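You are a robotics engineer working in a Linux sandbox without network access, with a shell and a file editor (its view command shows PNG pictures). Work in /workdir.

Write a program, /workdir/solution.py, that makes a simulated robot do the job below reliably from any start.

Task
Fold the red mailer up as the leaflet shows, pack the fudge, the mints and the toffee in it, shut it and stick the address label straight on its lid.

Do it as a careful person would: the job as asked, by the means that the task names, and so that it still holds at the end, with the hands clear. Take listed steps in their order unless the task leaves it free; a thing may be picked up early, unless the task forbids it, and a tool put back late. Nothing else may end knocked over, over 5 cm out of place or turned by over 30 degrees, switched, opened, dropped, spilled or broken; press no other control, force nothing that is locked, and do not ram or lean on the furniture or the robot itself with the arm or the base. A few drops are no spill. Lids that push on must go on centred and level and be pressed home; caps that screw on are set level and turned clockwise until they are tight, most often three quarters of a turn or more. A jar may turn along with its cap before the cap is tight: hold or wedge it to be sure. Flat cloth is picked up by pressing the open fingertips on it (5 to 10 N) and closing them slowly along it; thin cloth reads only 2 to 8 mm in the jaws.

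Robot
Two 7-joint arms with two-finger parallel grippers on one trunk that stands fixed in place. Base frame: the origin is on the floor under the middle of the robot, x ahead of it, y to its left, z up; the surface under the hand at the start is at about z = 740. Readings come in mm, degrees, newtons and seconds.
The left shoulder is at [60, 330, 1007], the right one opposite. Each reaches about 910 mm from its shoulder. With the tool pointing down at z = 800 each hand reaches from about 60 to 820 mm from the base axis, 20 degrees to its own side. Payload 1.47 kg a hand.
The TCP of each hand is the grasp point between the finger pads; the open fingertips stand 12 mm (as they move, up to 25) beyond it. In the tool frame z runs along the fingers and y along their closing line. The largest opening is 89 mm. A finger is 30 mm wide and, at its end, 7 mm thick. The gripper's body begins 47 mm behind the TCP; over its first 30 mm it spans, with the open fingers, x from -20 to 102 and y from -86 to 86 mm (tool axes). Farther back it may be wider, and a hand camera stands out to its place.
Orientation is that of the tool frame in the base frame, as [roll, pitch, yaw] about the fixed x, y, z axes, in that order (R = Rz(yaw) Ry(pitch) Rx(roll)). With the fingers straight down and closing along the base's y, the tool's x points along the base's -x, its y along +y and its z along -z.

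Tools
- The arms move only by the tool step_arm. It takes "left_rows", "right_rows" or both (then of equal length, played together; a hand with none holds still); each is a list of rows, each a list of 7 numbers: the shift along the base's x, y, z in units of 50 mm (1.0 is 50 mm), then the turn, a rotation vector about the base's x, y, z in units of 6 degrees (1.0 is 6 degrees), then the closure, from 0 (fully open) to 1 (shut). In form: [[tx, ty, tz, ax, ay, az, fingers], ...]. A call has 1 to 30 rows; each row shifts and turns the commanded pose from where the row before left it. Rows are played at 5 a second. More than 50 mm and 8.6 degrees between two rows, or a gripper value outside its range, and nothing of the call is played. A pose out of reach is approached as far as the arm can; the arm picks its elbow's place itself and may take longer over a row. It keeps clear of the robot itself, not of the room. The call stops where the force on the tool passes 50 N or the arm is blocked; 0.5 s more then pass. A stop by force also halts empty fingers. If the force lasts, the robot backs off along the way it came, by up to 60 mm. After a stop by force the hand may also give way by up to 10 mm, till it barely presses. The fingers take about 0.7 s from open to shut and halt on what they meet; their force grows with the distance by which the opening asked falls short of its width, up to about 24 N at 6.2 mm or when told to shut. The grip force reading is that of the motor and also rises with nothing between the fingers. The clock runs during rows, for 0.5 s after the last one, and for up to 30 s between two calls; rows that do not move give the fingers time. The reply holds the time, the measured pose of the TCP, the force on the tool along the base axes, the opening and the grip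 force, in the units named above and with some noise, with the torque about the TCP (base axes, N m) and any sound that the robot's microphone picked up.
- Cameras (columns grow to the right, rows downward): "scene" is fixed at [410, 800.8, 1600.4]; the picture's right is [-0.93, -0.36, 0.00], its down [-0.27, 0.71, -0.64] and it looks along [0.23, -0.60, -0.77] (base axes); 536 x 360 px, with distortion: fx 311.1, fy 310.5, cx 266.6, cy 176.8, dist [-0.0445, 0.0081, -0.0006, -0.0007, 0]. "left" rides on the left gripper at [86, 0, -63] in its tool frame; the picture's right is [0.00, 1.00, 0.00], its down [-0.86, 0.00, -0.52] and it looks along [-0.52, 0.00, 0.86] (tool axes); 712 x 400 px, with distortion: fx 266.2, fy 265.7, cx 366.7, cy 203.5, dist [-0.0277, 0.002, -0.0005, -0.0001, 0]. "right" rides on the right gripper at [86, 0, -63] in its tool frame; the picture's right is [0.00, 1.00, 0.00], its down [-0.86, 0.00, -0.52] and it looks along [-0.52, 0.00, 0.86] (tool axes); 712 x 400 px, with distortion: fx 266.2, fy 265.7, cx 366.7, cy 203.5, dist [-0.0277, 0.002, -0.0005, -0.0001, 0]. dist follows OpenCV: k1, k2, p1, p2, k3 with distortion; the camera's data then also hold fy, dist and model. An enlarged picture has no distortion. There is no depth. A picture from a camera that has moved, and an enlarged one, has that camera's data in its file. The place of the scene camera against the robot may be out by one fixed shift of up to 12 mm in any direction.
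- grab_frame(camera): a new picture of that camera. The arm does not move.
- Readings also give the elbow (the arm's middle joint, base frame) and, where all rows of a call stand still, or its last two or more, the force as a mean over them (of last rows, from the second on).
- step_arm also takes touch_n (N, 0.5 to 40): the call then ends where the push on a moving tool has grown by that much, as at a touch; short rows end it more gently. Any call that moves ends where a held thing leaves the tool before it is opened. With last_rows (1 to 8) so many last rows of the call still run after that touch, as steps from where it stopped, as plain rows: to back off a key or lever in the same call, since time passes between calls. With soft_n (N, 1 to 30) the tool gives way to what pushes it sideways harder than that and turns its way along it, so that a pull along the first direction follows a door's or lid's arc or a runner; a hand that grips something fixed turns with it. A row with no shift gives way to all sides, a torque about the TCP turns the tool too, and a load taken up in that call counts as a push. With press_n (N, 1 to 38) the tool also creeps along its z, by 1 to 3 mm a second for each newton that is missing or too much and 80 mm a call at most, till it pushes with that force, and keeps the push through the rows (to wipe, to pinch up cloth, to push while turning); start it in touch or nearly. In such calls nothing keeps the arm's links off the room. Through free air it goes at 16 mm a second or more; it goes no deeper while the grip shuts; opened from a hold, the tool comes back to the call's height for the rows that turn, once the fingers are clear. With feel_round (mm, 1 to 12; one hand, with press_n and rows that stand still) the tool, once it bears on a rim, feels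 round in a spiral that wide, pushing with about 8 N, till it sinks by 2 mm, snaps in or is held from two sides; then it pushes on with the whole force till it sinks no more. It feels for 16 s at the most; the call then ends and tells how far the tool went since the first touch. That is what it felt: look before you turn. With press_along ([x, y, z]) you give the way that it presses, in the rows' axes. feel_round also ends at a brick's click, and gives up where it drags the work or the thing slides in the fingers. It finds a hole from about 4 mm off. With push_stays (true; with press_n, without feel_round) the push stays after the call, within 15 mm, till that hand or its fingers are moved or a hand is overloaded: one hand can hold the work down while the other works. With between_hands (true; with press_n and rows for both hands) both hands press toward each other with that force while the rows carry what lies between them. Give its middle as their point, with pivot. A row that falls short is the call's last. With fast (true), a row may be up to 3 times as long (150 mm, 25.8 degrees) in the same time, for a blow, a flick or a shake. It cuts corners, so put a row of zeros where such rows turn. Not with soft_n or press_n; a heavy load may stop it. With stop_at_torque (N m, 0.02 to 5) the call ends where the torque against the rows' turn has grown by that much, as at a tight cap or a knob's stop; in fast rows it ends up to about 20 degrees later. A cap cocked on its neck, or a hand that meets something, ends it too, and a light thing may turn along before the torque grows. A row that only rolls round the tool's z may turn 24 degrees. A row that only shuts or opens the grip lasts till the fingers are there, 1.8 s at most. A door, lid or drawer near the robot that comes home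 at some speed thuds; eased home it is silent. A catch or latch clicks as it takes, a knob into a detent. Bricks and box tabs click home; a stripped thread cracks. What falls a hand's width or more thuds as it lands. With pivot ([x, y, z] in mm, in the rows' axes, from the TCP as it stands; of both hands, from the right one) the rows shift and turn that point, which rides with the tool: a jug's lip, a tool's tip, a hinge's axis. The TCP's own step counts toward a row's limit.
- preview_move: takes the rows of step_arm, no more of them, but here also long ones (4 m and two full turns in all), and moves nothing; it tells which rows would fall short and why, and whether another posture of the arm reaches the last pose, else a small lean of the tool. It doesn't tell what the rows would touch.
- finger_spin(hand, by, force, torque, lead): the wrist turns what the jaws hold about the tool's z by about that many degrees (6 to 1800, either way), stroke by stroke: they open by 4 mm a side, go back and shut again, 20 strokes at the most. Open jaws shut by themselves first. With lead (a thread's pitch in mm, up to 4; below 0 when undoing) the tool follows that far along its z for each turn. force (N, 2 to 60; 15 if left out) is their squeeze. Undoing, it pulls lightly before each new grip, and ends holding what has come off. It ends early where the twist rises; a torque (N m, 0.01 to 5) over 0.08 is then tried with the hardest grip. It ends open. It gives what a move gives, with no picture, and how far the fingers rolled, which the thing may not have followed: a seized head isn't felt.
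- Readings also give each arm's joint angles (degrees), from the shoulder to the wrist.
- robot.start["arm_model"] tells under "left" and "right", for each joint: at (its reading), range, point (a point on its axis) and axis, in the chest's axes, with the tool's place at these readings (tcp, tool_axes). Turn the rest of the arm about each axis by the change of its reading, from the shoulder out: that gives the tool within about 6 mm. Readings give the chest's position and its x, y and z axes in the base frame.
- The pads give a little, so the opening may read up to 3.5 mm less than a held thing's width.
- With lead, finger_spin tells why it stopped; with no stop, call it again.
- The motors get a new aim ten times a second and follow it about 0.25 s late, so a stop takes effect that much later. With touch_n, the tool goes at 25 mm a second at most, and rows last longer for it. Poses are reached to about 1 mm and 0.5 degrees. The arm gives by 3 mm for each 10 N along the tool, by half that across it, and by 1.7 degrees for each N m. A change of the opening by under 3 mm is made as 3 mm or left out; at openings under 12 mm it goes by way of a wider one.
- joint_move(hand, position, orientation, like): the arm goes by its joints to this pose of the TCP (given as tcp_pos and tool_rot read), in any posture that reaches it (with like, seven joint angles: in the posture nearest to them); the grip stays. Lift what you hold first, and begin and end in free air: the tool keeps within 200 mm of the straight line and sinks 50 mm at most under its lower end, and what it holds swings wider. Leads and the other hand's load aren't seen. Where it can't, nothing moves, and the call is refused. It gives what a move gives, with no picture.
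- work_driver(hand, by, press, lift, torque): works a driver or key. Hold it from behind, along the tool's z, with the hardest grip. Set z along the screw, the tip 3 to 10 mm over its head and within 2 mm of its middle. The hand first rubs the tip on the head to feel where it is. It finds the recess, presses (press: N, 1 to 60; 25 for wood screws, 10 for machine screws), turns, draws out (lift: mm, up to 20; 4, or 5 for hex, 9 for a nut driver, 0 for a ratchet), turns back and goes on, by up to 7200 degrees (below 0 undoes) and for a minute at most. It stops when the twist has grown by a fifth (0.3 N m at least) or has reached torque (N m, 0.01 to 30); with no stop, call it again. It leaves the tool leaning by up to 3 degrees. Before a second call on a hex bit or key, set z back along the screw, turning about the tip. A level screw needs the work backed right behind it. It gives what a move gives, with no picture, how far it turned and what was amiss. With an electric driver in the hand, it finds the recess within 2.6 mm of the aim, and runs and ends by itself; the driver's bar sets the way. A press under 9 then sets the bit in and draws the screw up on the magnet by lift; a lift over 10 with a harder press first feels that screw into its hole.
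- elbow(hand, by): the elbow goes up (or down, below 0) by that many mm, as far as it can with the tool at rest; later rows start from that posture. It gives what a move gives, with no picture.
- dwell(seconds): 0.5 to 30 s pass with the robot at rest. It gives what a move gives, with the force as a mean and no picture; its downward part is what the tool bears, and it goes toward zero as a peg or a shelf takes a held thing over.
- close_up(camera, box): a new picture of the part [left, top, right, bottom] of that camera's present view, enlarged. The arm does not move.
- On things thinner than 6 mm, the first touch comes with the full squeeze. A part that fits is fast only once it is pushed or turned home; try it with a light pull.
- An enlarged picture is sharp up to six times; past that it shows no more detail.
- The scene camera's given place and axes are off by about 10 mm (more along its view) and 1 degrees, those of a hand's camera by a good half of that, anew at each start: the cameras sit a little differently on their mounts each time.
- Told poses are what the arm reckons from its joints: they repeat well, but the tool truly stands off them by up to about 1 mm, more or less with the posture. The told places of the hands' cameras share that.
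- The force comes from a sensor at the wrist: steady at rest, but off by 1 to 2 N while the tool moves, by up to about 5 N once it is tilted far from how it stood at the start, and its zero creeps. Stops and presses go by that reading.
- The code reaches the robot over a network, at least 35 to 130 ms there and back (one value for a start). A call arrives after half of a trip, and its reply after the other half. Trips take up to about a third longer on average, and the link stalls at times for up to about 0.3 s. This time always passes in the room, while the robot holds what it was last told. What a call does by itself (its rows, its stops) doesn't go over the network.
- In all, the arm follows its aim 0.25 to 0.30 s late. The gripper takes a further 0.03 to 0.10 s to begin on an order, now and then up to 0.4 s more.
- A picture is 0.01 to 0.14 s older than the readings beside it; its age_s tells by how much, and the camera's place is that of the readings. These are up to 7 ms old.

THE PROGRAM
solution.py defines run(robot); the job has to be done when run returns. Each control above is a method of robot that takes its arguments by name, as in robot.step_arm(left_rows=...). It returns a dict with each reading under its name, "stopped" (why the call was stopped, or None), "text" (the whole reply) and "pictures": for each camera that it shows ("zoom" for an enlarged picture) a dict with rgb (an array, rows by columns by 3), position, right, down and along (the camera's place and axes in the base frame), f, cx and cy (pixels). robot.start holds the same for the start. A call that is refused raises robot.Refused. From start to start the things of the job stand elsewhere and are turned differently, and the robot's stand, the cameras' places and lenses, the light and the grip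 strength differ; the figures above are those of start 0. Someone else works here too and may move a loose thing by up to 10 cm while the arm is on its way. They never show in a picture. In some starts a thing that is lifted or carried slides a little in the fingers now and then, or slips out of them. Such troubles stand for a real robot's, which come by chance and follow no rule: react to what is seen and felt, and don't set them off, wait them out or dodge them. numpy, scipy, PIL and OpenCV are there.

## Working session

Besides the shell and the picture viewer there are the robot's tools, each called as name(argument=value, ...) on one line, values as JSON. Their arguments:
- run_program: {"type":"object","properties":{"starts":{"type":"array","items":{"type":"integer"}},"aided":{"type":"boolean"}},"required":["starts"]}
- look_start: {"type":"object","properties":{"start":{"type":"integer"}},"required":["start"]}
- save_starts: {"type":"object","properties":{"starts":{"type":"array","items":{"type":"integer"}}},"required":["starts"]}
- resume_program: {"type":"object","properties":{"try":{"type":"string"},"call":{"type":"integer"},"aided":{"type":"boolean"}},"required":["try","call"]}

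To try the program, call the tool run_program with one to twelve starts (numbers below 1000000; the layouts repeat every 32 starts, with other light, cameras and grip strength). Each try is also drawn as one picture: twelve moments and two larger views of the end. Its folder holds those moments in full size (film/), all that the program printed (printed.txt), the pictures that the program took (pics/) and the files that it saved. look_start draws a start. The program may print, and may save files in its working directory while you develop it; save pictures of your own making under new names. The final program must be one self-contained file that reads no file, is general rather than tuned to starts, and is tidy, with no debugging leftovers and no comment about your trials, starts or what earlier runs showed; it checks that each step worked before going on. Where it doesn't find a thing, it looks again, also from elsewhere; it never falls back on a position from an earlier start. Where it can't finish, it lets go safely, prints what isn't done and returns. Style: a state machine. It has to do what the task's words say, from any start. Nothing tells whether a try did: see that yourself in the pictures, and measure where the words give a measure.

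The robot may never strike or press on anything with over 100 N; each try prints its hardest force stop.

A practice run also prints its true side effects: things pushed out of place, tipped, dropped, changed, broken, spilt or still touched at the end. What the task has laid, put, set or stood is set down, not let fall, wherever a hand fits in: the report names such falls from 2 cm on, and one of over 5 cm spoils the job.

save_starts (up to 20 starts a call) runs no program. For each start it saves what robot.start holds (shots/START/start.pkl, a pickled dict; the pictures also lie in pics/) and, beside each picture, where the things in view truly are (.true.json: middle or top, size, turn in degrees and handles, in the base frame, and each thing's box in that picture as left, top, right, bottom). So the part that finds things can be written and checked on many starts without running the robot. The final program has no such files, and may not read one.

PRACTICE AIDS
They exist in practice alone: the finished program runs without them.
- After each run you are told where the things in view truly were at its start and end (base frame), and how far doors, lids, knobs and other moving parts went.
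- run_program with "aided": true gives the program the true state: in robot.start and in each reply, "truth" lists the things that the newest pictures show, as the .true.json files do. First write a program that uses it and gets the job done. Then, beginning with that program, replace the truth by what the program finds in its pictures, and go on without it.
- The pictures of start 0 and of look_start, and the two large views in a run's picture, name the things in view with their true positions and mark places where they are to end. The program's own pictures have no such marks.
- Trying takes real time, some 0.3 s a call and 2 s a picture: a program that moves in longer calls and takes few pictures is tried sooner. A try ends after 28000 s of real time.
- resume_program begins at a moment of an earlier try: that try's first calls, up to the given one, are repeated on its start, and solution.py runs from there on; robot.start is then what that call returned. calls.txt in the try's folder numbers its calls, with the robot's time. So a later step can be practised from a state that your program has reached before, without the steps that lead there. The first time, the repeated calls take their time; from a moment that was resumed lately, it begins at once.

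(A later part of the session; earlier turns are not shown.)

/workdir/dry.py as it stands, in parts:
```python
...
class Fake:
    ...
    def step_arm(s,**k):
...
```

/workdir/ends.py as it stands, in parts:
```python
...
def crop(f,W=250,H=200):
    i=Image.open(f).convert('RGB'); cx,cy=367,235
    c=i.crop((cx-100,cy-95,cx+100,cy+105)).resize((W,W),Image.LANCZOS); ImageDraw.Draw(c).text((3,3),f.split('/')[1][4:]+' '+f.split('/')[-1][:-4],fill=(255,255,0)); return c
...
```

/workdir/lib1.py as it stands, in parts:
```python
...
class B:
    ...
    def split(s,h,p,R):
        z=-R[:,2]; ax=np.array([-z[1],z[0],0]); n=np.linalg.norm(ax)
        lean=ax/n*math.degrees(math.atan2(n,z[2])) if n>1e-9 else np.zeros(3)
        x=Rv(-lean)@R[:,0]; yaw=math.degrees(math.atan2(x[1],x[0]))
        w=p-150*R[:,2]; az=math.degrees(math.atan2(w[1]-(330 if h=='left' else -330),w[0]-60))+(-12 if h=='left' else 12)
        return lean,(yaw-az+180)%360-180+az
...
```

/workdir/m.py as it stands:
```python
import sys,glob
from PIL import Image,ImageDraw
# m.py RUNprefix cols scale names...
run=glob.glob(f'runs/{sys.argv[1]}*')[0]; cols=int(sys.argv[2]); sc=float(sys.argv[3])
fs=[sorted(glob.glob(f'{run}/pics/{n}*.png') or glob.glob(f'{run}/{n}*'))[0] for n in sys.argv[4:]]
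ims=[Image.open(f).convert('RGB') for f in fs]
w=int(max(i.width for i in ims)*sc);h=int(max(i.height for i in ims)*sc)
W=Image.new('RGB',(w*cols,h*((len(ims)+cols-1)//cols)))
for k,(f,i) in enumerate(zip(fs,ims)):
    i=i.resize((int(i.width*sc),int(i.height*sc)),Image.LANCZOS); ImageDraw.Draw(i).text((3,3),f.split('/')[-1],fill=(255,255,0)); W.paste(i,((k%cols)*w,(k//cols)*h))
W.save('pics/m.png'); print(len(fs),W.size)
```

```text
truly, parts that move: red mailer left front ear turns from 90 (shut) to 0 (open) degrees: -0 at the start, -75.7 to 172 on the way, 89.5 at the end; red mailer left inner wall turns from 90 (shut) to 0 (open) degrees: 0 at the start, 0 to 103 on the way, 89.3 at the end; red mailer left wall top turns from 90 (shut) to 0 (open) degrees: 0 at the start, -0.5 to 90.3 on the way, 90 at the end; red mailer left outer wall turns from 90 (shut) to 0 (open) degrees: -0 at the start, -0.1 to 90.5 on the way, 89.5 at the end; red mailer right inner wall turns from 90 (shut) to 0 (open) degrees: 0 at the start, 0 to 109.9 on the way, 89.5 at the end; red mailer right front ear turns from 90 (shut) to 0 (open) degrees: -0 at the start, -75.7 to 172 on the way, 89.5 at the end; red mailer right wall top turns from 90 (shut) to 0 (open) degrees: 0 at the start, 0 to 95.7 on the way, 89.7 at the end; red mailer right outer wall turns from 90 (shut) to 0 (open) degrees: -0 at the start, -0 to 90.4 on the way, 89.5 at the end
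The mailer is packed, shut and labelled.

start 215: the program ran to its end; ended at 816 s after 362 calls; force stops 0; side effects: none; picture: runs/074_start215/film.png
truly, at the start (base frame, mm): red mailer middle [492.0, -5.0, 741.0], turned -111.0 degrees; fudge middle [643.0, 236.0, 749.0], turned 138.0 degrees; red mailer inside top [495.0, -7.0, 743.0], turned -111.0 degrees; mints middle [507.0, 342.0, 749.0], turned 106.0 degrees; toffee middle [469.0, -346.0, 749.0], turned -105.0 degrees; address label middle [638.0, -324.0, 810.0], turned -109.0 degrees; red mailer right inner wall middle [421.0, -189.0, 741.0], turned to 0.0 degrees (shut 90.0, open 0.0); red mailer right wall top middle [433.0, -160.0, 741.0], turned to 0.0 degrees (shut 90.0, open 0.0); red mailer right outer wall middle [444.0, -129.0, 741.0], turned to -0.0 degrees (shut 90.0, open 0.0); red mailer right back ear middle [528.0, -154.0, 741.0], turned to 0.0 degrees (shut 90.0, open 0.0); red mailer right front ear middle [366.0, -92.0, 741.0], turned to -0.0 degrees (shut 90.0, open 0.0); red mailer right lid wing middle [615.0, -174.0, 741.0], turned to 0.0 degrees (shut 90.0, open 0.0); label stand middle [647.0, -327.0, 775.0], turned -109.0 degrees; red mailer left front ear middle [455.0, 143.0, 741.0], turned to -0.0 degrees (shut 90.0, open 0.0); red mailer back wall middle [574.0, -37.0, 741.0], turned to -0.0 degrees (shut 90.0, open 0.0); red mailer left wall top middle [550.0, 149.0, 741.0], turned to 0.0 degrees (shut 90.0, open 0.0)
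truly, at the end (base frame, mm): address label middle [408.0, -26.0, 799.0], turned -92.0 degrees; red mailer right wall top middle [405.0, -102.0, 799.0], turned to 91.0 degrees (shut 90.0, open 0.0); red mailer left wall top middle [412.0, 98.0, 799.0], turned to 90.7 degrees (shut 90.0, open 0.0); red mailer right outer wall middle [405.0, -106.0, 771.0], turned to 89.5 degrees (shut 90.0, open 0.0); red mailer right lid wing middle [405.0, -94.0, 776.0], turned to 89.6 degrees (shut 90.0, open 0.0); red mailer left outer wall middle [412.0, 101.0, 771.0], turned to 89.5 degrees (shut 90.0, open 0.0); red mailer right inner wall middle [405.0, -99.0, 771.0], turned to 88.3 degrees (shut 90.0, open 0.0); red mailer left lid wing middle [412.0, 90.0, 776.0], turned to 90.0 degrees (shut 90.0, open 0.0); red mailer left inner wall middle [411.0, 94.0, 771.0], turned to 88.6 degrees (shut 90.0, open 0.0); red mailer lid middle [409.0, -2.0, 797.0], turned to 91.5 degrees (shut 90.0, open 0.0); label stand middle [647.0, -327.0, 775.0], turned -109.0 degrees; red mailer back wall middle [467.0, -4.0, 771.0], turned to 90.8 degrees (shut 90.0, open 0.0); red mailer front wall middle [349.0, 0.0, 770.0], turned to 89.4 degrees (shut 90.0, open 0.0)
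truly, parts that move: red mailer right inner wall turns from 90 (shut) to 0 (open) degrees: 0 at the start, 0 to 100.3 on the way, 88.3 at the end; red mailer right wall top turns from 90 (shut) to 0 (open) degrees: 0 at the start, -0.6 to 94.7 on the way, 91 at the end; red mailer right outer wall turns from 90 (shut) to 0 (open) degrees: -0 at the start, -0.1 to 90.5 on the way, 89.5 at the end; red mailer right back ear turns from 90 (shut) to 0 (open) degrees: 0 at the start, -49 to 169.1 on the way, 89.5 at the end; red mailer right front ear turns from 90 (shut) to 0 (open) degrees: -0 at the start, -76.2 to 172 on the way, 89.5 at the end; red mailer right lid wing turns from 90 (shut) to 0 (open) degrees: 0 at the start, 0 to 172 on the way, 89.6 at the end; red mailer left front ear turns from 90 (shut) to 0 (open) degrees: -0 at the start, -76.2 to 172 on the way, 89.5 at the end; red mailer back wall turns from 90 (shut) to 0 (open) degrees: -0 at the start, -1.6 to 155.4 on the way, 90.8 at the end
pack: the toffee slipped out
The mailer is packed, shut and labelled.

start 219: the program ran to its end; ended at 1596 s after 708 calls; force stops 0; side effects: care label is still touched; picture: runs/074_start219/film.png
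truly, at the start (base frame, mm): red mailer middle [445.0, 1.0, 741.0], turned -77.0 degrees; fudge middle [385.0, 447.0, 749.0], turned -145.0 degrees; red mailer inside top [449.0, 2.0, 743.0], turned -77.0 degrees; mints middle [566.0, 292.0, 749.0], turned -162.0 degrees; toffee middle [433.0, -274.0, 749.0], turned -71.0 degrees; address label middle [606.0, -236.0, 810.0], turned -128.0 degrees; red mailer right outer wall middle [475.0, -128.0, 741.0], turned to -0.0 degrees (shut 90.0, open 0.0); red mailer right wall top middle [482.0, -159.0, 741.0], turned to 0.0 degrees (shut 90.0, open 0.0); red mailer right front ear middle [389.0, -141.0, 741.0], turned to -0.0 degrees (shut 90.0, open 0.0); red mailer right inner wall middle [490.0, -190.0, 741.0], turned to 0.0 degrees (shut 90.0, open 0.0); red mailer right back ear middle [558.0, -102.0, 741.0], turned to 0.0 degrees (shut 90.0, open 0.0); red mailer front wall middle [359.0, -19.0, 741.0], turned to 0.0 degrees (shut 90.0, open 0.0); red mailer left inner wall middle [400.0, 193.0, 741.0], turned to 0.0 degrees (shut 90.0, open 0.0); red mailer left wall top middle [407.0, 162.0, 741.0], turned to 0.0 degrees (shut 90.0, open 0.0); red mailer left back ear middle [501.0, 144.0, 741.0], turned to 0.0 degrees (shut 90.0, open 0.0); label stand middle [613.0, -242.0, 775.0], turned -128.0 degrees
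truly, at the end (base frame, mm): address label middle [443.0, -300.0, 1030.0], turned 91.0 degrees; red mailer right wall top middle [345.0, -100.0, 799.0], turned to 91.7 degrees (shut 90.0, open 0.0); red mailer left wall top middle [344.0, 100.0, 800.0], turned to 88.9 degrees (shut 90.0, open 0.0); red mailer right outer wall middle [345.0, -104.0, 771.0], turned to 89.5 degrees (shut 90.0, open 0.0); red mailer left outer wall middle [344.0, 103.0, 771.0], turned to 89.5 degrees (shut 90.0, open 0.0); red mailer right lid wing middle [346.0, -92.0, 776.0], turned to 89.3 degrees (shut 90.0, open 0.0); red mailer left lid wing middle [345.0, 92.0, 776.0], turned to 90.4 degrees (shut 90.0, open 0.0); red mailer right inner wall middle [345.0, -96.0, 771.0], turned to 87.6 degrees (shut 90.0, open 0.0); red mailer left inner wall middle [344.0, 96.0, 771.0], turned to 90.4 degrees (shut 90.0, open 0.0); label stand middle [613.0, -242.0, 775.0], turned -128.0 degrees; red mailer lid middle [346.0, 0.0, 797.0], turned to 91.5 degrees (shut 90.0, open 0.0); red mailer back wall middle [403.0, 0.0, 771.0], turned to 90.8 degrees (shut 90.0, open 0.0); red mailer tuck flap middle [289.0, 0.0, 769.0], turned to 88.0 degrees (shut 90.0, open 0.0); red mailer front wall middle [286.0, 0.0, 770.0], turned to 89.3 degrees (shut 90.0, open 0.0)
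truly, parts that move: red mailer right outer wall turns from 90 (shut) to 0 (open) degrees: -0 at the start, -0 to 90.4 on the way, 89.5 at the end; red mailer right wall top turns from 90 (shut) to 0 (open) degrees: 0 at the start, 0 to 95.6 on the way, 91.7 at the end; red mailer right front ear turns from 90 (shut) to 0 (open) degrees: -0 at the start, -76.6 to 172 on the way, 89.5 at the end; red mailer right inner wall turns from 90 (shut) to 0 (open) degrees: 0 at the start, 0 to 98.8 on the way, 87.6 at the end; red mailer right back ear turns from 90 (shut) to 0 (open) degrees: 0 at the start, -37.2 to 164.2 on the way, 89.5 at the end; red mailer front wall turns from 90 (shut) to 0 (open) degrees: 0 at the start, -4.9 to 160.8 on the way, 89.3 at the end; red mailer left inner wall turns from 90 (shut) to 0 (open) degrees: 0 at the start, 0 to 101.5 on the way, 90.4 at the end; red mailer left wall top turns from 90 (shut) to 0 (open) degrees: 0 at the start, -0.5 to 89 on the way, 88.9 at the end
stick_label: a thing isn't to be found
stick_label: a thing isn't to be found
stick_label: a thing isn't to be found
stick_label: a thing isn't to be found
stick_label: a thing isn't to be found
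stick_label: a thing isn't to be found
stick_label: a thing isn't to be found
stick_label: a thing isn't to be found
stick_label: a thing isn't to be found
stick_label: a thing isn't to be found
stick_label: a thing isn't to be found
Not done: stick on the label

start 223: the program ran to its end; ended at 837 s after 370 calls; force stops 0; side effects: none; picture: runs/074_start223/film.png
truly, at the start (base frame, mm): red mailer middle [462.0, 13.0, 741.0], turned -79.0 degrees; fudge middle [426.0, 293.0, 749.0], turned -80.0 degrees; red mailer inside top [466.0, 13.0, 743.0], turned -79.0 degrees; mints middle [535.0, 274.0, 749.0], turned 73.0 degrees; toffee middle [407.0, -407.0, 749.0], turned 100.0 degrees; address label middle [657.0, -375.0, 810.0], turned -113.0 degrees; red mailer left outer wall middle [438.0, 143.0, 741.0], turned to -0.0 degrees (shut 90.0, open 0.0); red mailer left wall top middle [432.0, 175.0, 741.0], turned to 0.0 degrees (shut 90.0, open 0.0); red mailer left inner wall middle [426.0, 206.0, 741.0], turned to 0.0 degrees (shut 90.0, open 0.0); red mailer left back ear middle [524.0, 152.0, 741.0], turned to 0.0 degrees (shut 90.0, open 0.0); red mailer left front ear middle [354.0, 121.0, 741.0], turned to -0.0 degrees (shut 90.0, open 0.0); label stand middle [665.0, -379.0, 775.0], turned -113.0 degrees; red mailer right inner wall middle [498.0, -181.0, 741.0], turned to 0.0 degrees (shut 90.0, open 0.0); red mailer back wall middle [549.0, 29.0, 741.0], turned to -0.0 degrees (shut 90.0, open 0.0); red mailer right wall top middle [492.0, -149.0, 741.0], turned to 0.0 degrees (shut 90.0, open 0.0); red mailer front wall middle [376.0, -3.0, 741.0], turned to 0.0 degrees (shut 90.0, open 0.0)
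truly, at the end (base frame, mm): address label middle [411.0, -21.0, 799.0], turned -90.0 degrees; red mailer right wall top middle [416.0, -102.0, 800.0], turned to 89.7 degrees (shut 90.0, open 0.0); red mailer left wall top middle [417.0, 98.0, 800.0], turned to 86.3 degrees (shut 90.0, open 0.0); red mailer right outer wall middle [416.0, -105.0, 771.0], turned to 89.5 degrees (shut 90.0, open 0.0); red mailer right lid wing middle [416.0, -94.0, 776.0], turned to 90.3 degrees (shut 90.0, open 0.0); red mailer left outer wall middle [417.0, 102.0, 771.0], turned to 89.5 degrees (shut 90.0, open 0.0); red mailer right inner wall middle [416.0, -98.0, 771.0], turned to 89.6 degrees (shut 90.0, open 0.0); red mailer left lid wing middle [418.0, 90.0, 776.0], turned to 90.1 degrees (shut 90.0, open 0.0); red mailer left inner wall middle [417.0, 95.0, 771.0], turned to 92.9 degrees (shut 90.0, open 0.0); red mailer lid middle [417.0, -2.0, 797.0], turned to 91.5 degrees (shut 90.0, open 0.0); red mailer front wall middle [357.0, -1.0, 770.0], turned to 89.3 degrees (shut 90.0, open 0.0); red mailer back wall middle [475.0, -2.0, 771.0], turned to 90.8 degrees (shut 90.0, open 0.0); label stand middle [665.0, -379.0, 775.0], turned -113.0 degrees
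truly, parts that move: red mailer left outer wall turns from 90 (shut) to 0 (open) degrees: -0 at the start, -0.1 to 90.4 on the way, 89.5 at the end; red mailer left wall top turns from 90 (shut) to 0 (open) degrees: 0 at the start, -0.5 to 87.4 on the way, 86.3 at the end; red mailer left inner wall turns from 90 (shut) to 0 (open) degrees: 0 at the start, 0 to 111 on the way, 92.9 at the end; red mailer left back ear turns from 90 (shut) to 0 (open) degrees: 0 at the start, -38.7 to 164.8 on the way, 89.5 at the end; red mailer left front ear turns from 90 (shut) to 0 (open) degrees: -0 at the start, -75.9 to 172 on the way, 89.5 at the end; red mailer right inner wall turns from 90 (shut) to 0 (open) degrees: 0 at the start, 0 to 110.3 on the way, 89.6 at the end; red mailer back wall turns from 90 (shut) to 0 (open) degrees: -0 at the start, -0.6 to 152.6 on the way, 90.8 at the end; red mailer right wall top turns from 90 (shut) to 0 (open) degrees: 0 at the start, 0 to 95.4 on the way, 89.7 at the end
The mailer is packed, shut and labelled.
```

```bash
cd /workdir; for s in 195 219 209; do ls runs/074_start$s/pics | grep png | awk -F_ '$1>340 && $1<500' | tr '\n' ' ' | sed 's/.png//g'; echo; ls runs/074_start$s/film | tr '\n' ' '; echo; done
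```

```text
341_right 357_left 358_right 378_left 379_right 383_right 390_right 392_left 412_left 413_right 417_right 421_left 422_right 424_left 425_right 427_left 428_right 431_left 432_right 434_left 435_right 437_left 438_right 442_right 446_left 447_right 450_left 451_right 453_left 454_right 460_left 461_right 463_left 464_right 466_left 467_right 472_right 474_right 480_left 481_right 483_left 484_right 486_left 487_right 491_left 492_right 497_left 498_right 
00_0s.png 01_52s.png 02_90s.png 03_151s.png 04_238s.png 05_375s.png 06_519s.png 07_714s.png 08_883s.png 09_1094s.png 10_1282s.png 11_1518s.png 
354_left 355_right 373_left 374_right 378_right 385_right 387_left 406_left 407_right 412_right 414_right 418_right 424_left 425_right 427_left 428_right 431_left 432_right 436_left 437_right 443_left 444_right 446_left 447_right 452_right 454_right 458_right 464_left 465_right 467_left 468_right 470_left 471_right 478_left 479_right 485_left 486_right 488_left 489_right 493_right 495_right 
00_0s.png 01_54s.png 02_92s.png 03_153s.png 04_250s.png 05_356s.png 06_548s.png 07_716s.png 08_884s.png 09_1097s.png 10_1292s.png 11_1596s.png 
349_left 350_right 368_left 369_right 385_left 386_right 409_left 410_right 424_left 425_right 438_left 439_right 450_left 451_right 465_left 466_right 477_left 478_right 490_left 491_right 
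00_0s.png 01_54s.png 02_105s.png 03_156s.png 04_257s.png 05_401s.png 06_618s.png 07_806s.png 08_1005s.png 09_1195s.png 10_1498s.png 11_1814s.png 
```

```bash
cd /workdir && python3 m.py 074_start195 3 0.6 383_right 390_right 392_left 412_left 413_right 417_right && cp pics/m.png pics/a.png && python3 m.py 074_start219 3 0.6 378_right 385_right 387_left 406_left 407_right 412_right && python3 - <<'E'
from PIL import Image
a=Image.open('/workdir/pics/a.png');b=Image.open('/workdir/pics/m.png')
W=Image.new('RGB',(a.width,a.height*2));W.paste(a,(0,0));W.paste(b,(0,a.height));W.save('/workdir/pics/m.png')
E
```

```text
6 (1281, 480)
6 (1281, 480)
```

View /workdir/pics/m.png

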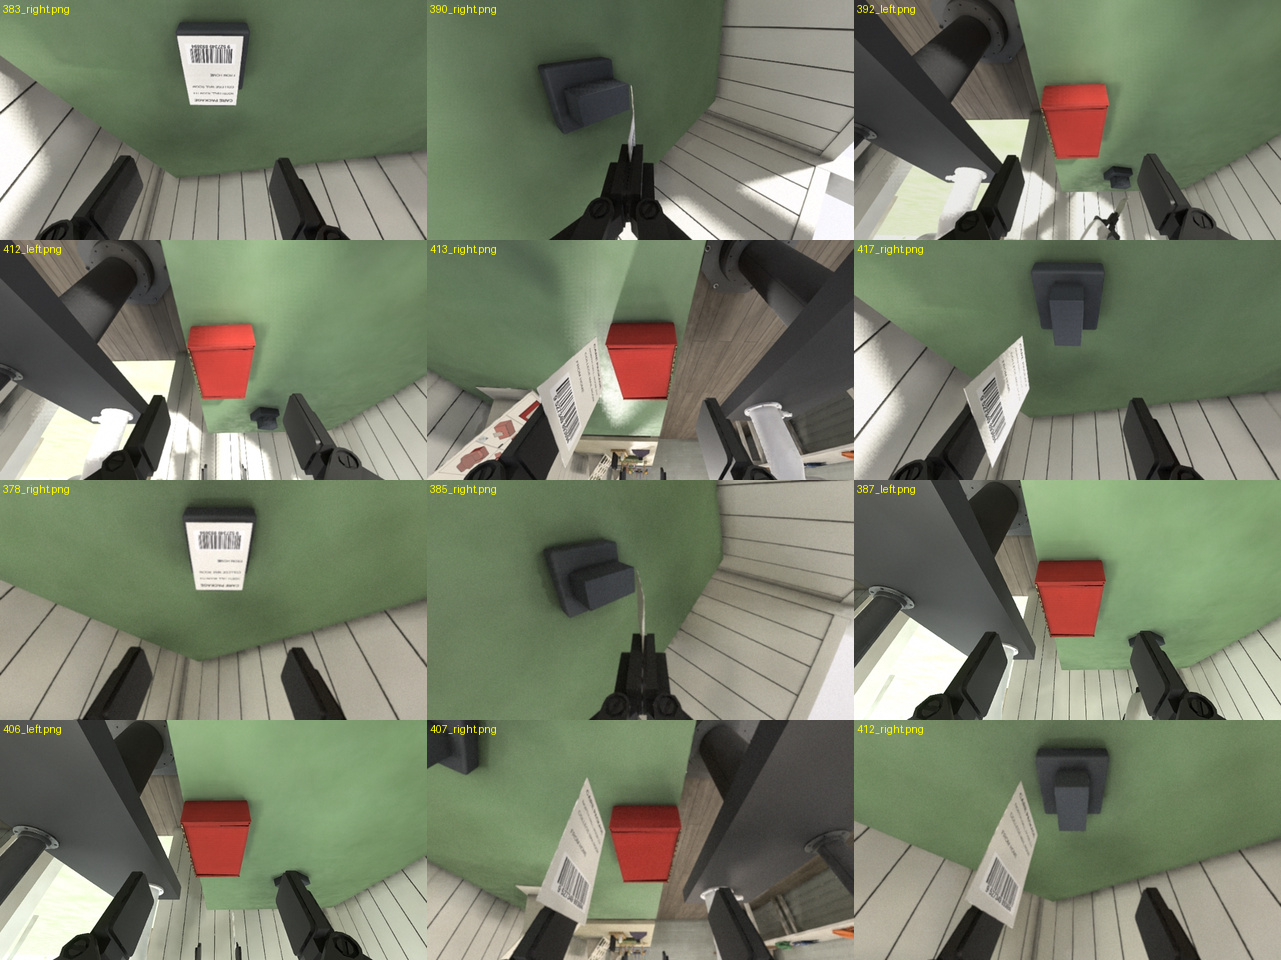

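```bash
cd /workdir && cat probe.py; sed -n '336,372p' runs/074_start195/calls.txt | tr '\n' ';'; echo; grep -n "stick_label" runs/067_start50/log.txt | cut -c1-250 | sed 's/stick_label/SL/'
```

```text
import numpy as np
from scipy.spatial.transform import Rotation
def run(robot):
    s=robot.start
    print(s["text"][-700:])
    r=robot.close_up(camera="scene", box=[170,40,400,195])
    for c in ("left","right"): r=robot.grab_frame(camera=c)
    T={}
    for c in ("scene","left","right"):
        for t in robot.grab_frame(camera=c).get("truth",[]): T[t["name"]]=t
    print({k[11:]:(round(t["now"]) if "now" in t else (np.round(t.get("centre",0)).tolist(),t.get("yaw"))) for k,t in T.items() if k.startswith("red")})
336 761.4 s step_arm;337 764.4 s step_arm;338 765.2 s step_arm;339 765.3 s grab_frame;340 767.1 s step_arm;341 767.2 s grab_frame;342 770.2 s step_arm;343 775.6 s step_arm;344 779.2 s step_arm;345 780.4 s step_arm;346 782.1 s step_arm;347 783.5 s step_arm;348 785.5 s step_arm;349 788.9 s step_arm;350 789.7 s step_arm;351 791.2 s step_arm;352 792.0 s step_arm;353 792.8 s step_arm;354 794.4 s step_arm;355 795.1 s step_arm;356 795.9 s step_arm;357 797.6 s step_arm;358 798.4 s step_arm;359 802.4 s step_arm;360 802.5 s grab_frame;361 802.6 s grab_frame;362 805.6 s step_arm;363 811.2 s joint_move;364 814.0 s step_arm;365 814.1 s grab_frame;366 815.9 s step_arm;367 821.7 s joint_move;368 824.7 s step_arm;369 824.8 s grab_frame;370 824.9 s grab_frame;371 828.5 s step_arm;372 828.6 s grab_frame;
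336:336 785s step_ SL:1738 hover:1193 bring:327 |r [191. 228. 189.] F[-0.  0.  0.] g86.3
337:337 785s grab_ SL:1738 hover:1194 view:1150 right
338:338 789s step_ SL:1745 bring:323 |r [221. -65. 319.] F[-0. -1. -0.] g86.3
339:339 794s joint SL:1745 bring:324 repose:334 |r [220. -65. 319.] F[-0. -0.  0.] g86.3
340:340 797s step_ SL:1745 bring:327 |r [207. 168. 130.] F[-1.  0.  1.] g26.2
341:341 802s step_ SL:1746 |r [197. 208.  71.] F[-0.  0.  1.] g26.2
342:342 804s step_ SL:1748 |r [194. 218.  85.] F[-2.  4.  5.] g0.4
343:343 807s step_ SL:1749 |r [195. 215. 126.] F[-1.  0.  0.] g0.4
344:344 808s step_ SL:1750 lift:1237 |r [195. 215. 165.] F[-1.  0.  0.] g0.4
345:345 808s grab_ SL:1751 view:1150 right
346:346 810s step_ SL:1753 watch:1169 look:1156 bring:327 |l [-190.   -0.  209.] F[-1. -0.  0.] g88.9
347:347 810s grab_ SL:1753 watch:1169 look:1157 view:1150 left
348:348 813s step_ SL:1754 start:1232 bring:327 |r [ 21.  -7. 151.] F[-1.  0.  0.] g0.4
349:349 819s step_ SL:1755 |r [ 20. -33.  73.] F[-1.  1.  0.] g0.4
350:350 822s step_ SL:1757 start:1232 bring:327 |l [-60.  40. 130.] F[-1.  0.  0.] g0.0
351:351 824s step_ SL:1757 start:1234 |l [20. 25. 79.] F[-1. -0.  0.] g0.0
352:352 826s step_ SL:1758 |l [20. 25. 65.] F[-1. -0.  2.] g0.0 q[150 -74 -99 107 -58 57 67]
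353:353 827s step_ SL:1759 |r [ 21. -33.  74.] F[-0. -0.  0.] g14.1
354:354 829s step_ SL:1760 |r [ 21. -73. 105.] F[-0.  0.  0.] g14.1
355:355 832s step_ SL:1761 |r [170. -73. 183.] F[-0. -1.  0.] g14.1
356:356 833s step_ SL:1763 |l [20. 30. 72.] F[-1.  0.  0.] g0.0
357:357 835s step_ SL:1764 |l [21. 31. 65.] F[-2.  0.  2.] g0.0 q[151 -74 -99 106 -57 57 66]
358:358 836s step_ SL:1765 lift:1237 |l [20. 30. 76.] F[-1.  0.  0.] g0.0
359:359 837s step_ SL:1763 |l [19. -1. 72.] F[-1. -0.  0.] g0.0
360:360 838s step_ SL:1764 |l [20. -0. 65.] F[-1. -0.  1.] g0.0 q[149 -72 -99 112 -58 54 70]
361:361 839s step_ SL:1765 lift:1237 |l [19. -0. 75.] F[-1.  0.  0.] g0.0
362:362 840s step_ SL:1763 |l [ 20. -30.  71.] F[-1. -0.  0.] g0.0
363:363 842s step_ SL:1764 |l [ 20. -30.  63.] F[-1. -0.  2.] g0.0 q[147 -70 -99 118 -59 51 73]
364:364 843s step_ SL:1765 lift:1237 |l [ 19. -30.  74.] F[-1. -0.  0.] g0.0
```

```bash
cd /workdir && sed -n '328,339p' runs/074_start195/calls.txt | tr '\n' ';'; cat > solution.py <<'E'
import numpy as np
def run(robot):
    s=robot.start
    print(s["text"][-900:])
    def show(r): print(r["clock"], r["right_tcp_pos"], r["right_finger_gap"], r["right_gripper_force"], r["right_force"], [l for l in r["text"].split("\n") if not l.startswith(("left","right","chest","clock"))], [(t["name"],t.get("centre"),t.get("yaw")) for t in r.get("truth",[]) if "label" in t["name"]])
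    show(s)
    show(robot.step_arm(right_rows=[[0,0,3.75/50,0,0,0,1]]*12)); robot.grab_frame(camera="right")
    show(robot.step_arm(right_rows=[[0,0,40/50,0,0,0,1]])); robot.grab_frame(camera="right")
    for k in range(3):
        show(robot.step_arm(right_rows=[[0,0,0,0,0,0,1]]*3)); robot.grab_frame(camera="right")
E
```

```text
328 738.3 s grab_frame;329 738.4 s grab_frame;330 741.6 s step_arm;331 746.4 s joint_move;332 749.2 s step_arm;333 749.3 s grab_frame;334 754.0 s step_arm;335 758.8 s step_arm;336 761.4 s step_arm;337 764.4 s step_arm;338 765.2 s step_arm;339 765.3 s grab_frame;
```

resume_program(try="074_start195", call=336, aided=true)

```text
start 195: the program ran to its end; ended at 769 s after 10 calls; force stops 0; side effects: care label is still touched; picture: runs/075_start195/film.png
truly, at the start (base frame, mm): red mailer middle [542.0, 93.0, 741.0], turned -84.0 degrees; fudge middle [764.0, 316.0, 749.0], turned 36.0 degrees; red mailer inside top [546.0, 93.0, 743.0], turned -84.0 degrees; mints middle [511.0, 415.0, 749.0], turned 114.0 degrees; toffee middle [857.0, -85.0, 749.0], turned -29.0 degrees; address label middle [682.0, -317.0, 810.0], turned -108.0 degrees; red mailer left inner wall middle [522.0, 289.0, 741.0], turned to 0.0 degrees (shut 90.0, open 0.0); red mailer left front ear middle [443.0, 210.0, 741.0], turned to -0.0 degrees (shut 90.0, open 0.0); red mailer left wall top middle [525.0, 257.0, 741.0], turned to 0.0 degrees (shut 90.0, open 0.0); red mailer left outer wall middle [528.0, 225.0, 741.0], turned to -0.0 degrees (shut 90.0, open 0.0); red mailer left back ear middle [615.0, 227.0, 741.0], turned to 0.0 degrees (shut 90.0, open 0.0); red mailer right front ear middle [468.0, -41.0, 741.0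], turned to -0.0 degrees (shut 90.0, open 0.0); red mailer right inner wall middle [561.0, -103.0, 741.0], turned to 0.0 degrees (shut 90.0, open 0.0); red mailer right wall top middle [558.0, -71.0, 741.0], turned to 0.0 degrees (shut 90.0, open 0.0); red mailer front wall middle [454.0, 84.0, 741.0], turned to 0.0 degrees (shut 90.0, open 0.0); red mailer right outer wall middle [555.0, -39.0, 741.0], turned to -0.0 degrees (shut 90.0, open 0.0)
truly, at the end (base frame, mm): red mailer middle [514.0, 36.0, 741.0], turned -88.0 degrees; fudge middle [516.0, 98.0, 752.0], turned 2.0 degrees; red mailer inside top [518.0, 36.0, 743.0], turned -88.0 degrees; mints middle [516.0, 35.0, 752.0], turned 2.0 degrees; toffee middle [518.0, -25.0, 752.0], turned 2.0 degrees; address label middle [674.0, -315.0, 884.0], turned -108.0 degrees; label stand middle [690.0, -320.0, 775.0], turned -108.0 degrees; red mailer left wall top middle [510.0, 136.0, 800.0], turned to 87.0 degrees (shut 90.0, open 0.0); red mailer left outer wall middle [510.0, 140.0, 771.0], turned to 89.5 degrees (shut 90.0, open 0.0); red mailer left lid wing middle [511.0, 128.0, 776.0], turned to 89.8 degrees (shut 90.0, open 0.0); red mailer left inner wall middle [511.0, 132.0, 771.0], turned to 92.3 degrees (shut 90.0, open 0.0); red mailer left back ear middle [543.0, 137.0, 769.0], turned to 89.5 degrees (shut 90.0, open 0.0); red mailer left front ear middle [477.0, 135.0, 770.0], turned to 89.5 degrees (shut 90.0, open 0.0); red mailer lid middle [514.0, 36.0, 797.0], turned to 91.1 degrees (shut 90.0, open 0.0); red mailer back wall middle [572.0, 38.0, 771.0], turned to 91.2 degrees (shut 90.0, open 0.0); red mailer tuck flap middle [457.0, 34.0, 769.0], turned to 88.4 degrees (shut 90.0, open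 0.0)
truly, parts that move: red mailer left inner wall turns from 90 (shut) to 0 (open) degrees: 0 at the start, 0 to 108.3 on the way, 92.3 at the end; red mailer left front ear turns from 90 (shut) to 0 (open) degrees: -0 at the start, -74.4 to 172 on the way, 89.5 at the end; red mailer left wall top turns from 90 (shut) to 0 (open) degrees: 0 at the start, -0.5 to 87.6 on the way, 87 at the end; red mailer left outer wall turns from 90 (shut) to 0 (open) degrees: -0 at the start, -0.1 to 90.5 on the way, 89.5 at the end; red mailer left back ear turns from 90 (shut) to 0 (open) degrees: 0 at the start, -43.6 to 167.5 on the way, 89.5 at the end; red mailer right front ear turns from 90 (shut) to 0 (open) degrees: -0 at the start, -74.4 to 172 on the way, 89.5 at the end; red mailer right inner wall turns from 90 (shut) to 0 (open) degrees: 0 at the start, 0 to 98.5 on the way, 87.3 at the end; red mailer right wall top turns from 90 (shut) to 0 (open) degrees: 0 at the start, 0 to 94.8 on the way, 92 at the end
clock: 761.4
left_tcp_pos: [519.4, 233.0, 960.2]
left_tool_rot: [-179.9, 19.9, 90.2]
left_force: [0.6, -0.8, 0.4]
left_mean force: [0.58, -0.68, 0.38]
left_moment: [0.12, 0.1, -0.04]
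left_finger_gap: 88.8
left_gripper_force: 0.0
left_joint angles: [102.6, -54.1, -79.8, 119.1, -37.9, 68.0, 127.8]
left_elbow: [161.0, 545.0, 1185.9]
right_tcp_pos: [641.5, -305.0, 837.2]
right_tool_rot: [135.0, 0.0, 72.3]
right_force: [0.3, 0.8, -1.4]
right_mean force: [0.1, 1.12, -1.35]
right_moment: [-0.15, -0.13, -0.11]
right_finger_gap: 0.4
right_gripper_force: 23.9
right_joint angles: [112.5, -70.7, -96.5, 128.5, -126.0, 68.3, 2.5]
right_elbow: [215.0, -567.1, 1097.9]
right joints allow a turn about the tool's z of: [190.0, -200.0]
chest position: [0.1, -0.0, 1007.1]
chest axes: [[1.0, 0.0, 0.0], [0.0, 1.0, 0.0], [0.0, 0.0, 1.0]]
761.4 [641.5, -305.0, 837.2] 0.4 23.9 [0.3, 0.8, -1.4] [] [('address label', [685.0, -319.0, 822.0], -108.0), ('label stand', [690.0, -320.0, 775.0], -108.0)]
764.4 [641.9, -304.8, 882.8] 0.4 23.7 [0.3, 0.8, -1.7] [] [('address label', [674.0, -315.0, 844.0], -108.0), ('label stand', [690.0, -320.0, 775.0], -108.0)]
765.3 [641.6, -304.7, 923.3] 0.4 23.9 [0.3, 0.9, -1.1] [] [('address label', [674.0, -315.0, 885.0], -108.0), ('label stand', [690.0, -320.0, 775.0], -108.0)]
766.5 [641.8, -304.2, 923.0] 0.4 23.5 [0.4, 0.9, -1.5] [] [('address label', [674.0, -315.0, 884.0], -108.0), ('label stand', [690.0, -320.0, 775.0], -108.0)]
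767.8 [641.8, -304.2, 923.0] 0.4 23.5 [0.3, 0.8, -1.5] [] [('address label', [674.0, -315.0, 884.0], -108.0), ('label stand', [690.0, -320.0, 775.0], -108.0)]
769.1 [641.8, -304.2, 923.0] 0.4 23.3 [0.4, 0.8, -1.5] [] [('address label', [674.0, -315.0, 884.0], -108.0), ('label stand', [690.0, -320.0, 775.0], -108.0)]
```

```bash
cd /workdir && cat > solution.py <<'E'
import numpy as np
def run(robot):
    s=robot.start
    def show(r): print(r["clock"], r["right_tcp_pos"], r["right_finger_gap"], r["right_gripper_force"], r["right_force"], [l for l in r["text"].split("\n") if not l.startswith(("left","right","chest","clock"))], [(t["name"],t.get("centre"),t.get("yaw")) for t in r.get("truth",[]) if "label" in t["name"]])
    show(s); robot.grab_frame(camera="right")
    for k in range(4):
        show(robot.step_arm(right_rows=[[0,0,0,0,0,0,1]]*2)); robot.grab_frame(camera="right")
    robot.close_up(camera="right", box=[260,130,460,330])
E
```

```text
(no output)
```

resume_program(try="074_start195", call=338, aided=true)

```text
start 195: the program ran to its end; ended at 770 s after 10 calls; force stops 0; side effects: care label is still touched; picture: runs/076_start195/film.png
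truly, at the start (base frame, mm): red mailer middle [542.0, 93.0, 741.0], turned -84.0 degrees; fudge middle [764.0, 316.0, 749.0], turned 36.0 degrees; red mailer inside top [546.0, 93.0, 743.0], turned -84.0 degrees; mints middle [511.0, 415.0, 749.0], turned 114.0 degrees; toffee middle [857.0, -85.0, 749.0], turned -29.0 degrees; address label middle [682.0, -317.0, 810.0], turned -108.0 degrees; red mailer left inner wall middle [522.0, 289.0, 741.0], turned to 0.0 degrees (shut 90.0, open 0.0); red mailer left front ear middle [443.0, 210.0, 741.0], turned to -0.0 degrees (shut 90.0, open 0.0); red mailer left wall top middle [525.0, 257.0, 741.0], turned to 0.0 degrees (shut 90.0, open 0.0); red mailer left outer wall middle [528.0, 225.0, 741.0], turned to -0.0 degrees (shut 90.0, open 0.0); red mailer left back ear middle [615.0, 227.0, 741.0], turned to 0.0 degrees (shut 90.0, open 0.0); red mailer right front ear middle [468.0, -41.0, 741.0], turned to -0.0 degrees (shut 90.0, open 0.0); red mailer right inner wall middle [561.0, -103.0, 741.0], turned to 0.0 degrees (shut 90.0, open 0.0); red mailer right wall top middle [558.0, -71.0, 741.0], turned to 0.0 degrees (shut 90.0, open 0.0); red mailer front wall middle [454.0, 84.0, 741.0], turned to 0.0 degrees (shut 90.0, open 0.0); red mailer right outer wall middle [555.0, -39.0, 741.0], turned to -0.0 degrees (shut 90.0, open 0.0)
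truly, at the end (base frame, mm): address label middle [674.0, -315.0, 884.0], turned -108.0 degrees; label stand middle [690.0, -320.0, 775.0], turned -108.0 degrees; red mailer left wall top middle [510.0, 136.0, 800.0], turned to 87.0 degrees (shut 90.0, open 0.0); red mailer left outer wall middle [510.0, 140.0, 771.0], turned to 89.5 degrees (shut 90.0, open 0.0); red mailer left lid wing middle [511.0, 128.0, 776.0], turned to 89.8 degrees (shut 90.0, open 0.0); red mailer lid middle [514.0, 36.0, 797.0], turned to 91.1 degrees (shut 90.0, open 0.0); red mailer back wall middle [572.0, 38.0, 771.0], turned to 91.2 degrees (shut 90.0, open 0.0); red mailer front wall middle [454.0, 34.0, 770.0], turned to 89.2 degrees (shut 90.0, open 0.0); red mailer right wall top middle [517.0, -64.0, 799.0], turned to 92.0 degrees (shut 90.0, open 0.0); red mailer right inner wall middle [517.0, -60.0, 771.0], turned to 87.3 degrees (shut 90.0, open 0.0)
truly, parts that move: red mailer left inner wall turns from 90 (shut) to 0 (open) degrees: 0 at the start, 0 to 0 on the way, 0 at the end; red mailer left front ear turns from 90 (shut) to 0 (open) degrees: -0 at the start, -0 to -0 on the way, -0 at the end; red mailer left wall top turns from 90 (shut) to 0 (open) degrees: 0 at the start, 0 to 87 on the way, 87 at the end; red mailer left outer wall turns from 90 (shut) to 0 (open) degrees: -0 at the start, -0 to 89.5 on the way, 89.5 at the end; red mailer left back ear turns from 90 (shut) to 0 (open) degrees: 0 at the start, 0 to 0 on the way, 0 at the end; red mailer right front ear turns from 90 (shut) to 0 (open) degrees: -0 at the start, -0 to -0 on the way, -0 at the end; red mailer right inner wall turns from 90 (shut) to 0 (open) degrees: 0 at the start, 0 to 87.3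 on the way, 87.3 at the end; red mailer right wall top turns from 90 (shut) to 0 (open) degrees: 0 at the start, 0 to 92 on the way, 92 at the end
765.2 [641.6, -304.7, 922.8] 0.4 23.8 [0.3, 1.0, -1.6] [] [('address label', [674.0, -315.0, 885.0], -108.0), ('label stand', [690.0, -320.0, 775.0], -108.0)]
766.3 [641.8, -304.3, 922.9] 0.4 23.3 [0.2, 1.0, -1.4] [] [('address label', [674.0, -315.0, 884.0], -108.0), ('label stand', [690.0, -320.0, 775.0], -108.0)]
767.3 [641.8, -304.3, 922.9] 0.4 23.8 [0.2, 0.9, -1.4] [] [('address label', [674.0, -315.0, 884.0], -108.0), ('label stand', [690.0, -320.0, 775.0], -108.0)]
768.4 [641.8, -304.3, 922.9] 0.4 23.4 [0.3, 0.8, -1.4] [] [('address label', [674.0, -315.0, 884.0], -108.0), ('label stand', [690.0, -320.0, 775.0], -108.0)]
769.5 [641.7, -304.2, 922.9] 0.4 23.8 [0.2, 0.8, -1.5] [] [('address label', [674.0, -315.0, 884.0], -108.0), ('label stand', [690.0, -320.0, 775.0], -108.0)]
```

```bash
cd /workdir && ls runs/076_start195/pics | grep png | tr '\n' ' '; python3 - <<'E'
from PIL import Image
import glob,json
fs=['runs/074_start195/pics/390_right.png','runs/074_start219/pics/385_right.png',sorted(glob.glob('runs/076_start195/pics/*_right.png'))[1],'runs/073_start174/pics/438_right.png']
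W=Image.new('RGB',(1280,640))
for k,f in enumerate(fs):
    W.paste(Image.open(f).convert('RGB').crop((300,130,420,370)).resize((320,640),Image.LANCZOS).point(lambda v:int(255*(v/255)**.6)),(320*k,0))
W.save('pics/m.png')
print(open(fs[0][:-3]+'json').read()[:900])
E
```

```text
392_right.png 394_right.png 396_right.png 398_right.png 400_right.png 401_zoom.png {"position": [626.6, -208.8, 967.3], "right": [0.6727, -0.2157, 0.7078], "down": [-0.6093, -0.7042, 0.3644], "along": [0.4199, -0.6764, -0.6051], "f": 266.2, "cx": 366.7, "cy": 203.5, "fy": 265.7, "dist": [-0.0277, 0.002, -0.0005, -0.0001, 0], "model": "radial", "age_s": 0.035}
```

View /workdir/pics/m.png

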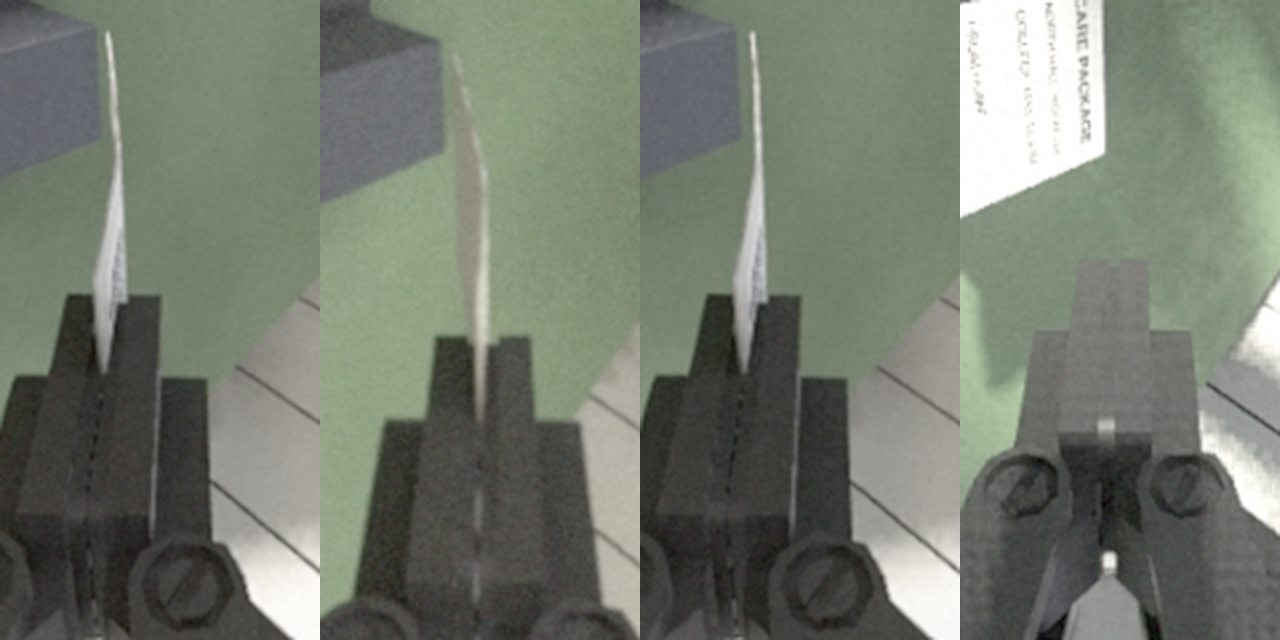

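```bash
cd /workdir && cat > solution.py <<'E'
import numpy as np
def run(robot):
    s=robot.start
    def show(r):
        t=[t for c in ("left","right") for t in robot.grab_frame(camera=c).get("truth",[]) if t["name"]=="address label"]
        print(r["clock"], "R",r["right_tcp_pos"], r["right_finger_gap"], r["right_force"], "L", r["left_tcp_pos"], r["left_force"], [l[:150] for l in r["text"].split("\n") if not l.startswith(("left","right","chest","clock"))], t[:1])
    show(s)
    show(robot.step_arm(right_rows=[[0,0,2/50,0,0,0,1-14/88.7]]+[[0,0,0,0,0,0,1-14/88.7]]*3))
    for k in range(2):
        show(robot.step_arm(right_rows=[[-6.25/50,0,3/50,0,0,0,1-14/88.7]]*2))
    show(robot.step_arm(right_rows=[[-5/50,0,6/50,0,0,0,1-14/88.7]]*3))
E
```

```text
(no output)
```

resume_program(try="074_start195", call=346, aided=true)

```text
start 195: the program ran to its end; ended at 787 s after 14 calls; force stops 0; side effects: care label is still touched; picture: runs/077_start195/film.png
truly, at the start (base frame, mm): red mailer middle [542.0, 93.0, 741.0], turned -84.0 degrees; fudge middle [764.0, 316.0, 749.0], turned 36.0 degrees; red mailer inside top [546.0, 93.0, 743.0], turned -84.0 degrees; mints middle [511.0, 415.0, 749.0], turned 114.0 degrees; toffee middle [857.0, -85.0, 749.0], turned -29.0 degrees; address label middle [682.0, -317.0, 810.0], turned -108.0 degrees; red mailer left inner wall middle [522.0, 289.0, 741.0], turned to 0.0 degrees (shut 90.0, open 0.0); red mailer left front ear middle [443.0, 210.0, 741.0], turned to -0.0 degrees (shut 90.0, open 0.0); red mailer left wall top middle [525.0, 257.0, 741.0], turned to 0.0 degrees (shut 90.0, open 0.0); red mailer left outer wall middle [528.0, 225.0, 741.0], turned to -0.0 degrees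 (shut 90.0, open 0.0); red mailer left back ear middle [615.0, 227.0, 741.0], turned to 0.0 degrees (shut 90.0, open 0.0); red mailer right front ear middle [468.0, -41.0, 741.0], turned to -0.0 degrees (shut 90.0, open 0.0); red mailer right inner wall middle [561.0, -103.0, 741.0], turned to 0.0 degrees (shut 90.0, open 0.0); red mailer right wall top middle [558.0, -71.0, 741.0], turned to 0.0 degrees (shut 90.0, open 0.0); red mailer front wall middle [454.0, 84.0, 741.0], turned to 0.0 degrees (shut 90.0, open 0.0); red mailer right outer wall middle [555.0, -39.0, 741.0], turned to -0.0 degrees (shut 90.0, open 0.0)
truly, at the end (base frame, mm): red mailer middle [513.0, 36.0, 741.0], turned -88.0 degrees; address label middle [506.0, 15.0, 799.0], turned -89.0 degrees; red mailer lid middle [513.0, 36.0, 797.0], turned to 91.1 degrees (shut 90.0, open 0.0); red mailer back wall middle [571.0, 38.0, 771.0], turned to 91.1 degrees (shut 90.0, open 0.0); red mailer right wall top middle [515.0, -64.0, 799.0], turned to 92.0 degrees (shut 90.0, open 0.0); red mailer front wall middle [453.0, 35.0, 770.0], turned to 89.2 degrees (shut 90.0, open 0.0); red mailer tuck flap middle [456.0, 35.0, 769.0], turned to 88.5 degrees (shut 90.0, open 0.0); red mailer right inner wall middle [515.0, -60.0, 771.0], turned to 87.3 degrees (shut 90.0, open 0.0); red mailer right outer wall middle [515.0, -67.0, 771.0], turned to 89.5 degrees (shut 90.0, open 0.0); red mailer left wall top middle [510.0, 137.0, 800.0], turned to 86.9 degrees (shut 90.0, open 0.0); red mailer left lid wing middle [510.0, 129.0, 776.0], turned to 89.8 degrees (shut 90.0, open 0.0); red mailer left inner wall middle [510.0, 133.0, 771.0], turned to 92.3 degrees (shut 90.0, open 0.0); red mailer left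 back ear middle [542.0, 137.0, 769.0], turned to 89.5 degrees (shut 90.0, open 0.0); red mailer left outer wall middle [510.0, 140.0, 771.0], turned to 89.5 degrees (shut 90.0, open 0.0); label stand middle [690.0, -320.0, 775.0], turned -108.0 degrees
truly, parts that move: red mailer left inner wall turns from 90 (shut) to 0 (open) degrees: 0 at the start, 0 to 92.3 on the way, 92.3 at the end; red mailer left front ear turns from 90 (shut) to 0 (open) degrees: -0 at the start, -0 to -0 on the way, -0 at the end; red mailer left wall top turns from 90 (shut) to 0 (open) degrees: 0 at the start, 0 to 87 on the way, 86.9 at the end; red mailer left outer wall turns from 90 (shut) to 0 (open) degrees: -0 at the start, -0 to 89.5 on the way, 89.5 at the end; red mailer left back ear turns from 90 (shut) to 0 (open) degrees: 0 at the start, 0 to 89.5 on the way, 89.5 at the end; red mailer right front ear turns from 90 (shut) to 0 (open) degrees: -0 at the start, -0 to -0 on the way, -0 at the end; red mailer right inner wall turns from 90 (shut) to 0 (open) degrees: 0 at the start, 0 to 87.3 on the way, 87.3 at the end; red mailer right wall top turns from 90 (shut) to 0 (open) degrees: 0 at the start, 0 to 92 on the way, 92 at the end
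782.1 R [464.9, 14.1, 830.2] 0.4 [0.4, 1.2, -1.6] L [543.1, 26.7, 826.2] [0.7, -0.8, 1.6] ["stopped in row 6 (left hand): the force on the tool changed by as much as was asked; the commanded pose now lies on the row's line, as far along as th"] [{'name': 'address label', 'centre': [510.0, 15.0, 813.0], 'size': [64.0, 92.0, 0.0], 'yaw': -89.0, 'tilt': 6, 'foot_top_z': [800.0, 826.0]}]
783.6 R [465.0, 14.2, 832.6] 14.0 [0.3, 0.8, -1.6] L [543.1, 26.7, 826.2] [0.3, -1.1, 1.4] [] [{'name': 'address label', 'centre': [508.0, 15.0, 812.0], 'size': [64.0, 92.0, 0.0], 'yaw': -89.0, 'tilt': 12, 'foot_top_z': [800.0, 823.0]}]
784.8 R [452.4, 13.9, 838.2] 14.0 [0.4, 0.9, -1.8] L [542.5, 26.5, 826.5] [0.8, -0.8, 1.0] [] [{'name': 'address label', 'centre': [507.0, 15.0, 810.0], 'size': [64.0, 92.0, 0.0], 'yaw': -89.0, 'tilt': 12, 'foot_top_z': [800.0, 819.0]}]
785.9 R [439.8, 13.9, 844.8] 14.0 [0.5, 1.2, -1.6] L [542.2, 26.3, 826.6] [0.7, -1.1, 1.0] [] [{'name': 'address label', 'centre': [506.0, 15.0, 799.0], 'size': [64.0, 92.0, 0.0], 'yaw': -89.0, 'tilt': 2, 'foot_top_z': [797.0, 801.0]}]
787.2 R [424.9, 13.9, 862.6] 14.0 [0.5, 0.7, -1.7] L [542.3, 26.3, 826.5] [0.5, -0.9, 1.1] [] [{'name': 'address label', 'centre': [506.0, 15.0, 799.0], 'size': [64.0, 92.0, 0.0], 'yaw': -89.0, 'tilt': 2, 'foot_top_z': [797.0, 801.0]}]
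```

```bash
cd /workdir && ls runs/077_start195/pics | grep png | tr '\n' ' '; cat > crop.py <<'E'
"""crop.py cols l,t,r,b scale files... -> pics/m.png"""
import sys,glob
from PIL import Image,ImageDraw
cols=int(sys.argv[1]); box=tuple(map(int,sys.argv[2].split(','))); sc=float(sys.argv[3]); fs=sys.argv[4:]
w,h=int((box[2]-box[0])*sc),int((box[3]-box[1])*sc)
W=Image.new('RGB',(w*cols,h*((len(fs)+cols-1)//cols)))
for k,f in enumerate(fs):
    i=Image.open(f).convert('RGB').crop(box).resize((w,h),Image.LANCZOS); ImageDraw.Draw(i).text((3,3),f.split('/')[1][:3]+' '+f.split('/')[-1],fill=(255,255,0)); W.paste(i,((k%cols)*w,(k//cols)*h))
W.save('pics/m.png')
E
python3 crop.py 5 240,130,490,380 1.0 $(ls runs/077_start195/pics/*_right.png) $(ls runs/077_start195/pics/*_left.png)
```

```text
401_left.png 402_right.png 404_left.png 405_right.png 407_left.png 408_right.png 410_left.png 411_right.png 413_left.png 414_right.png 
```

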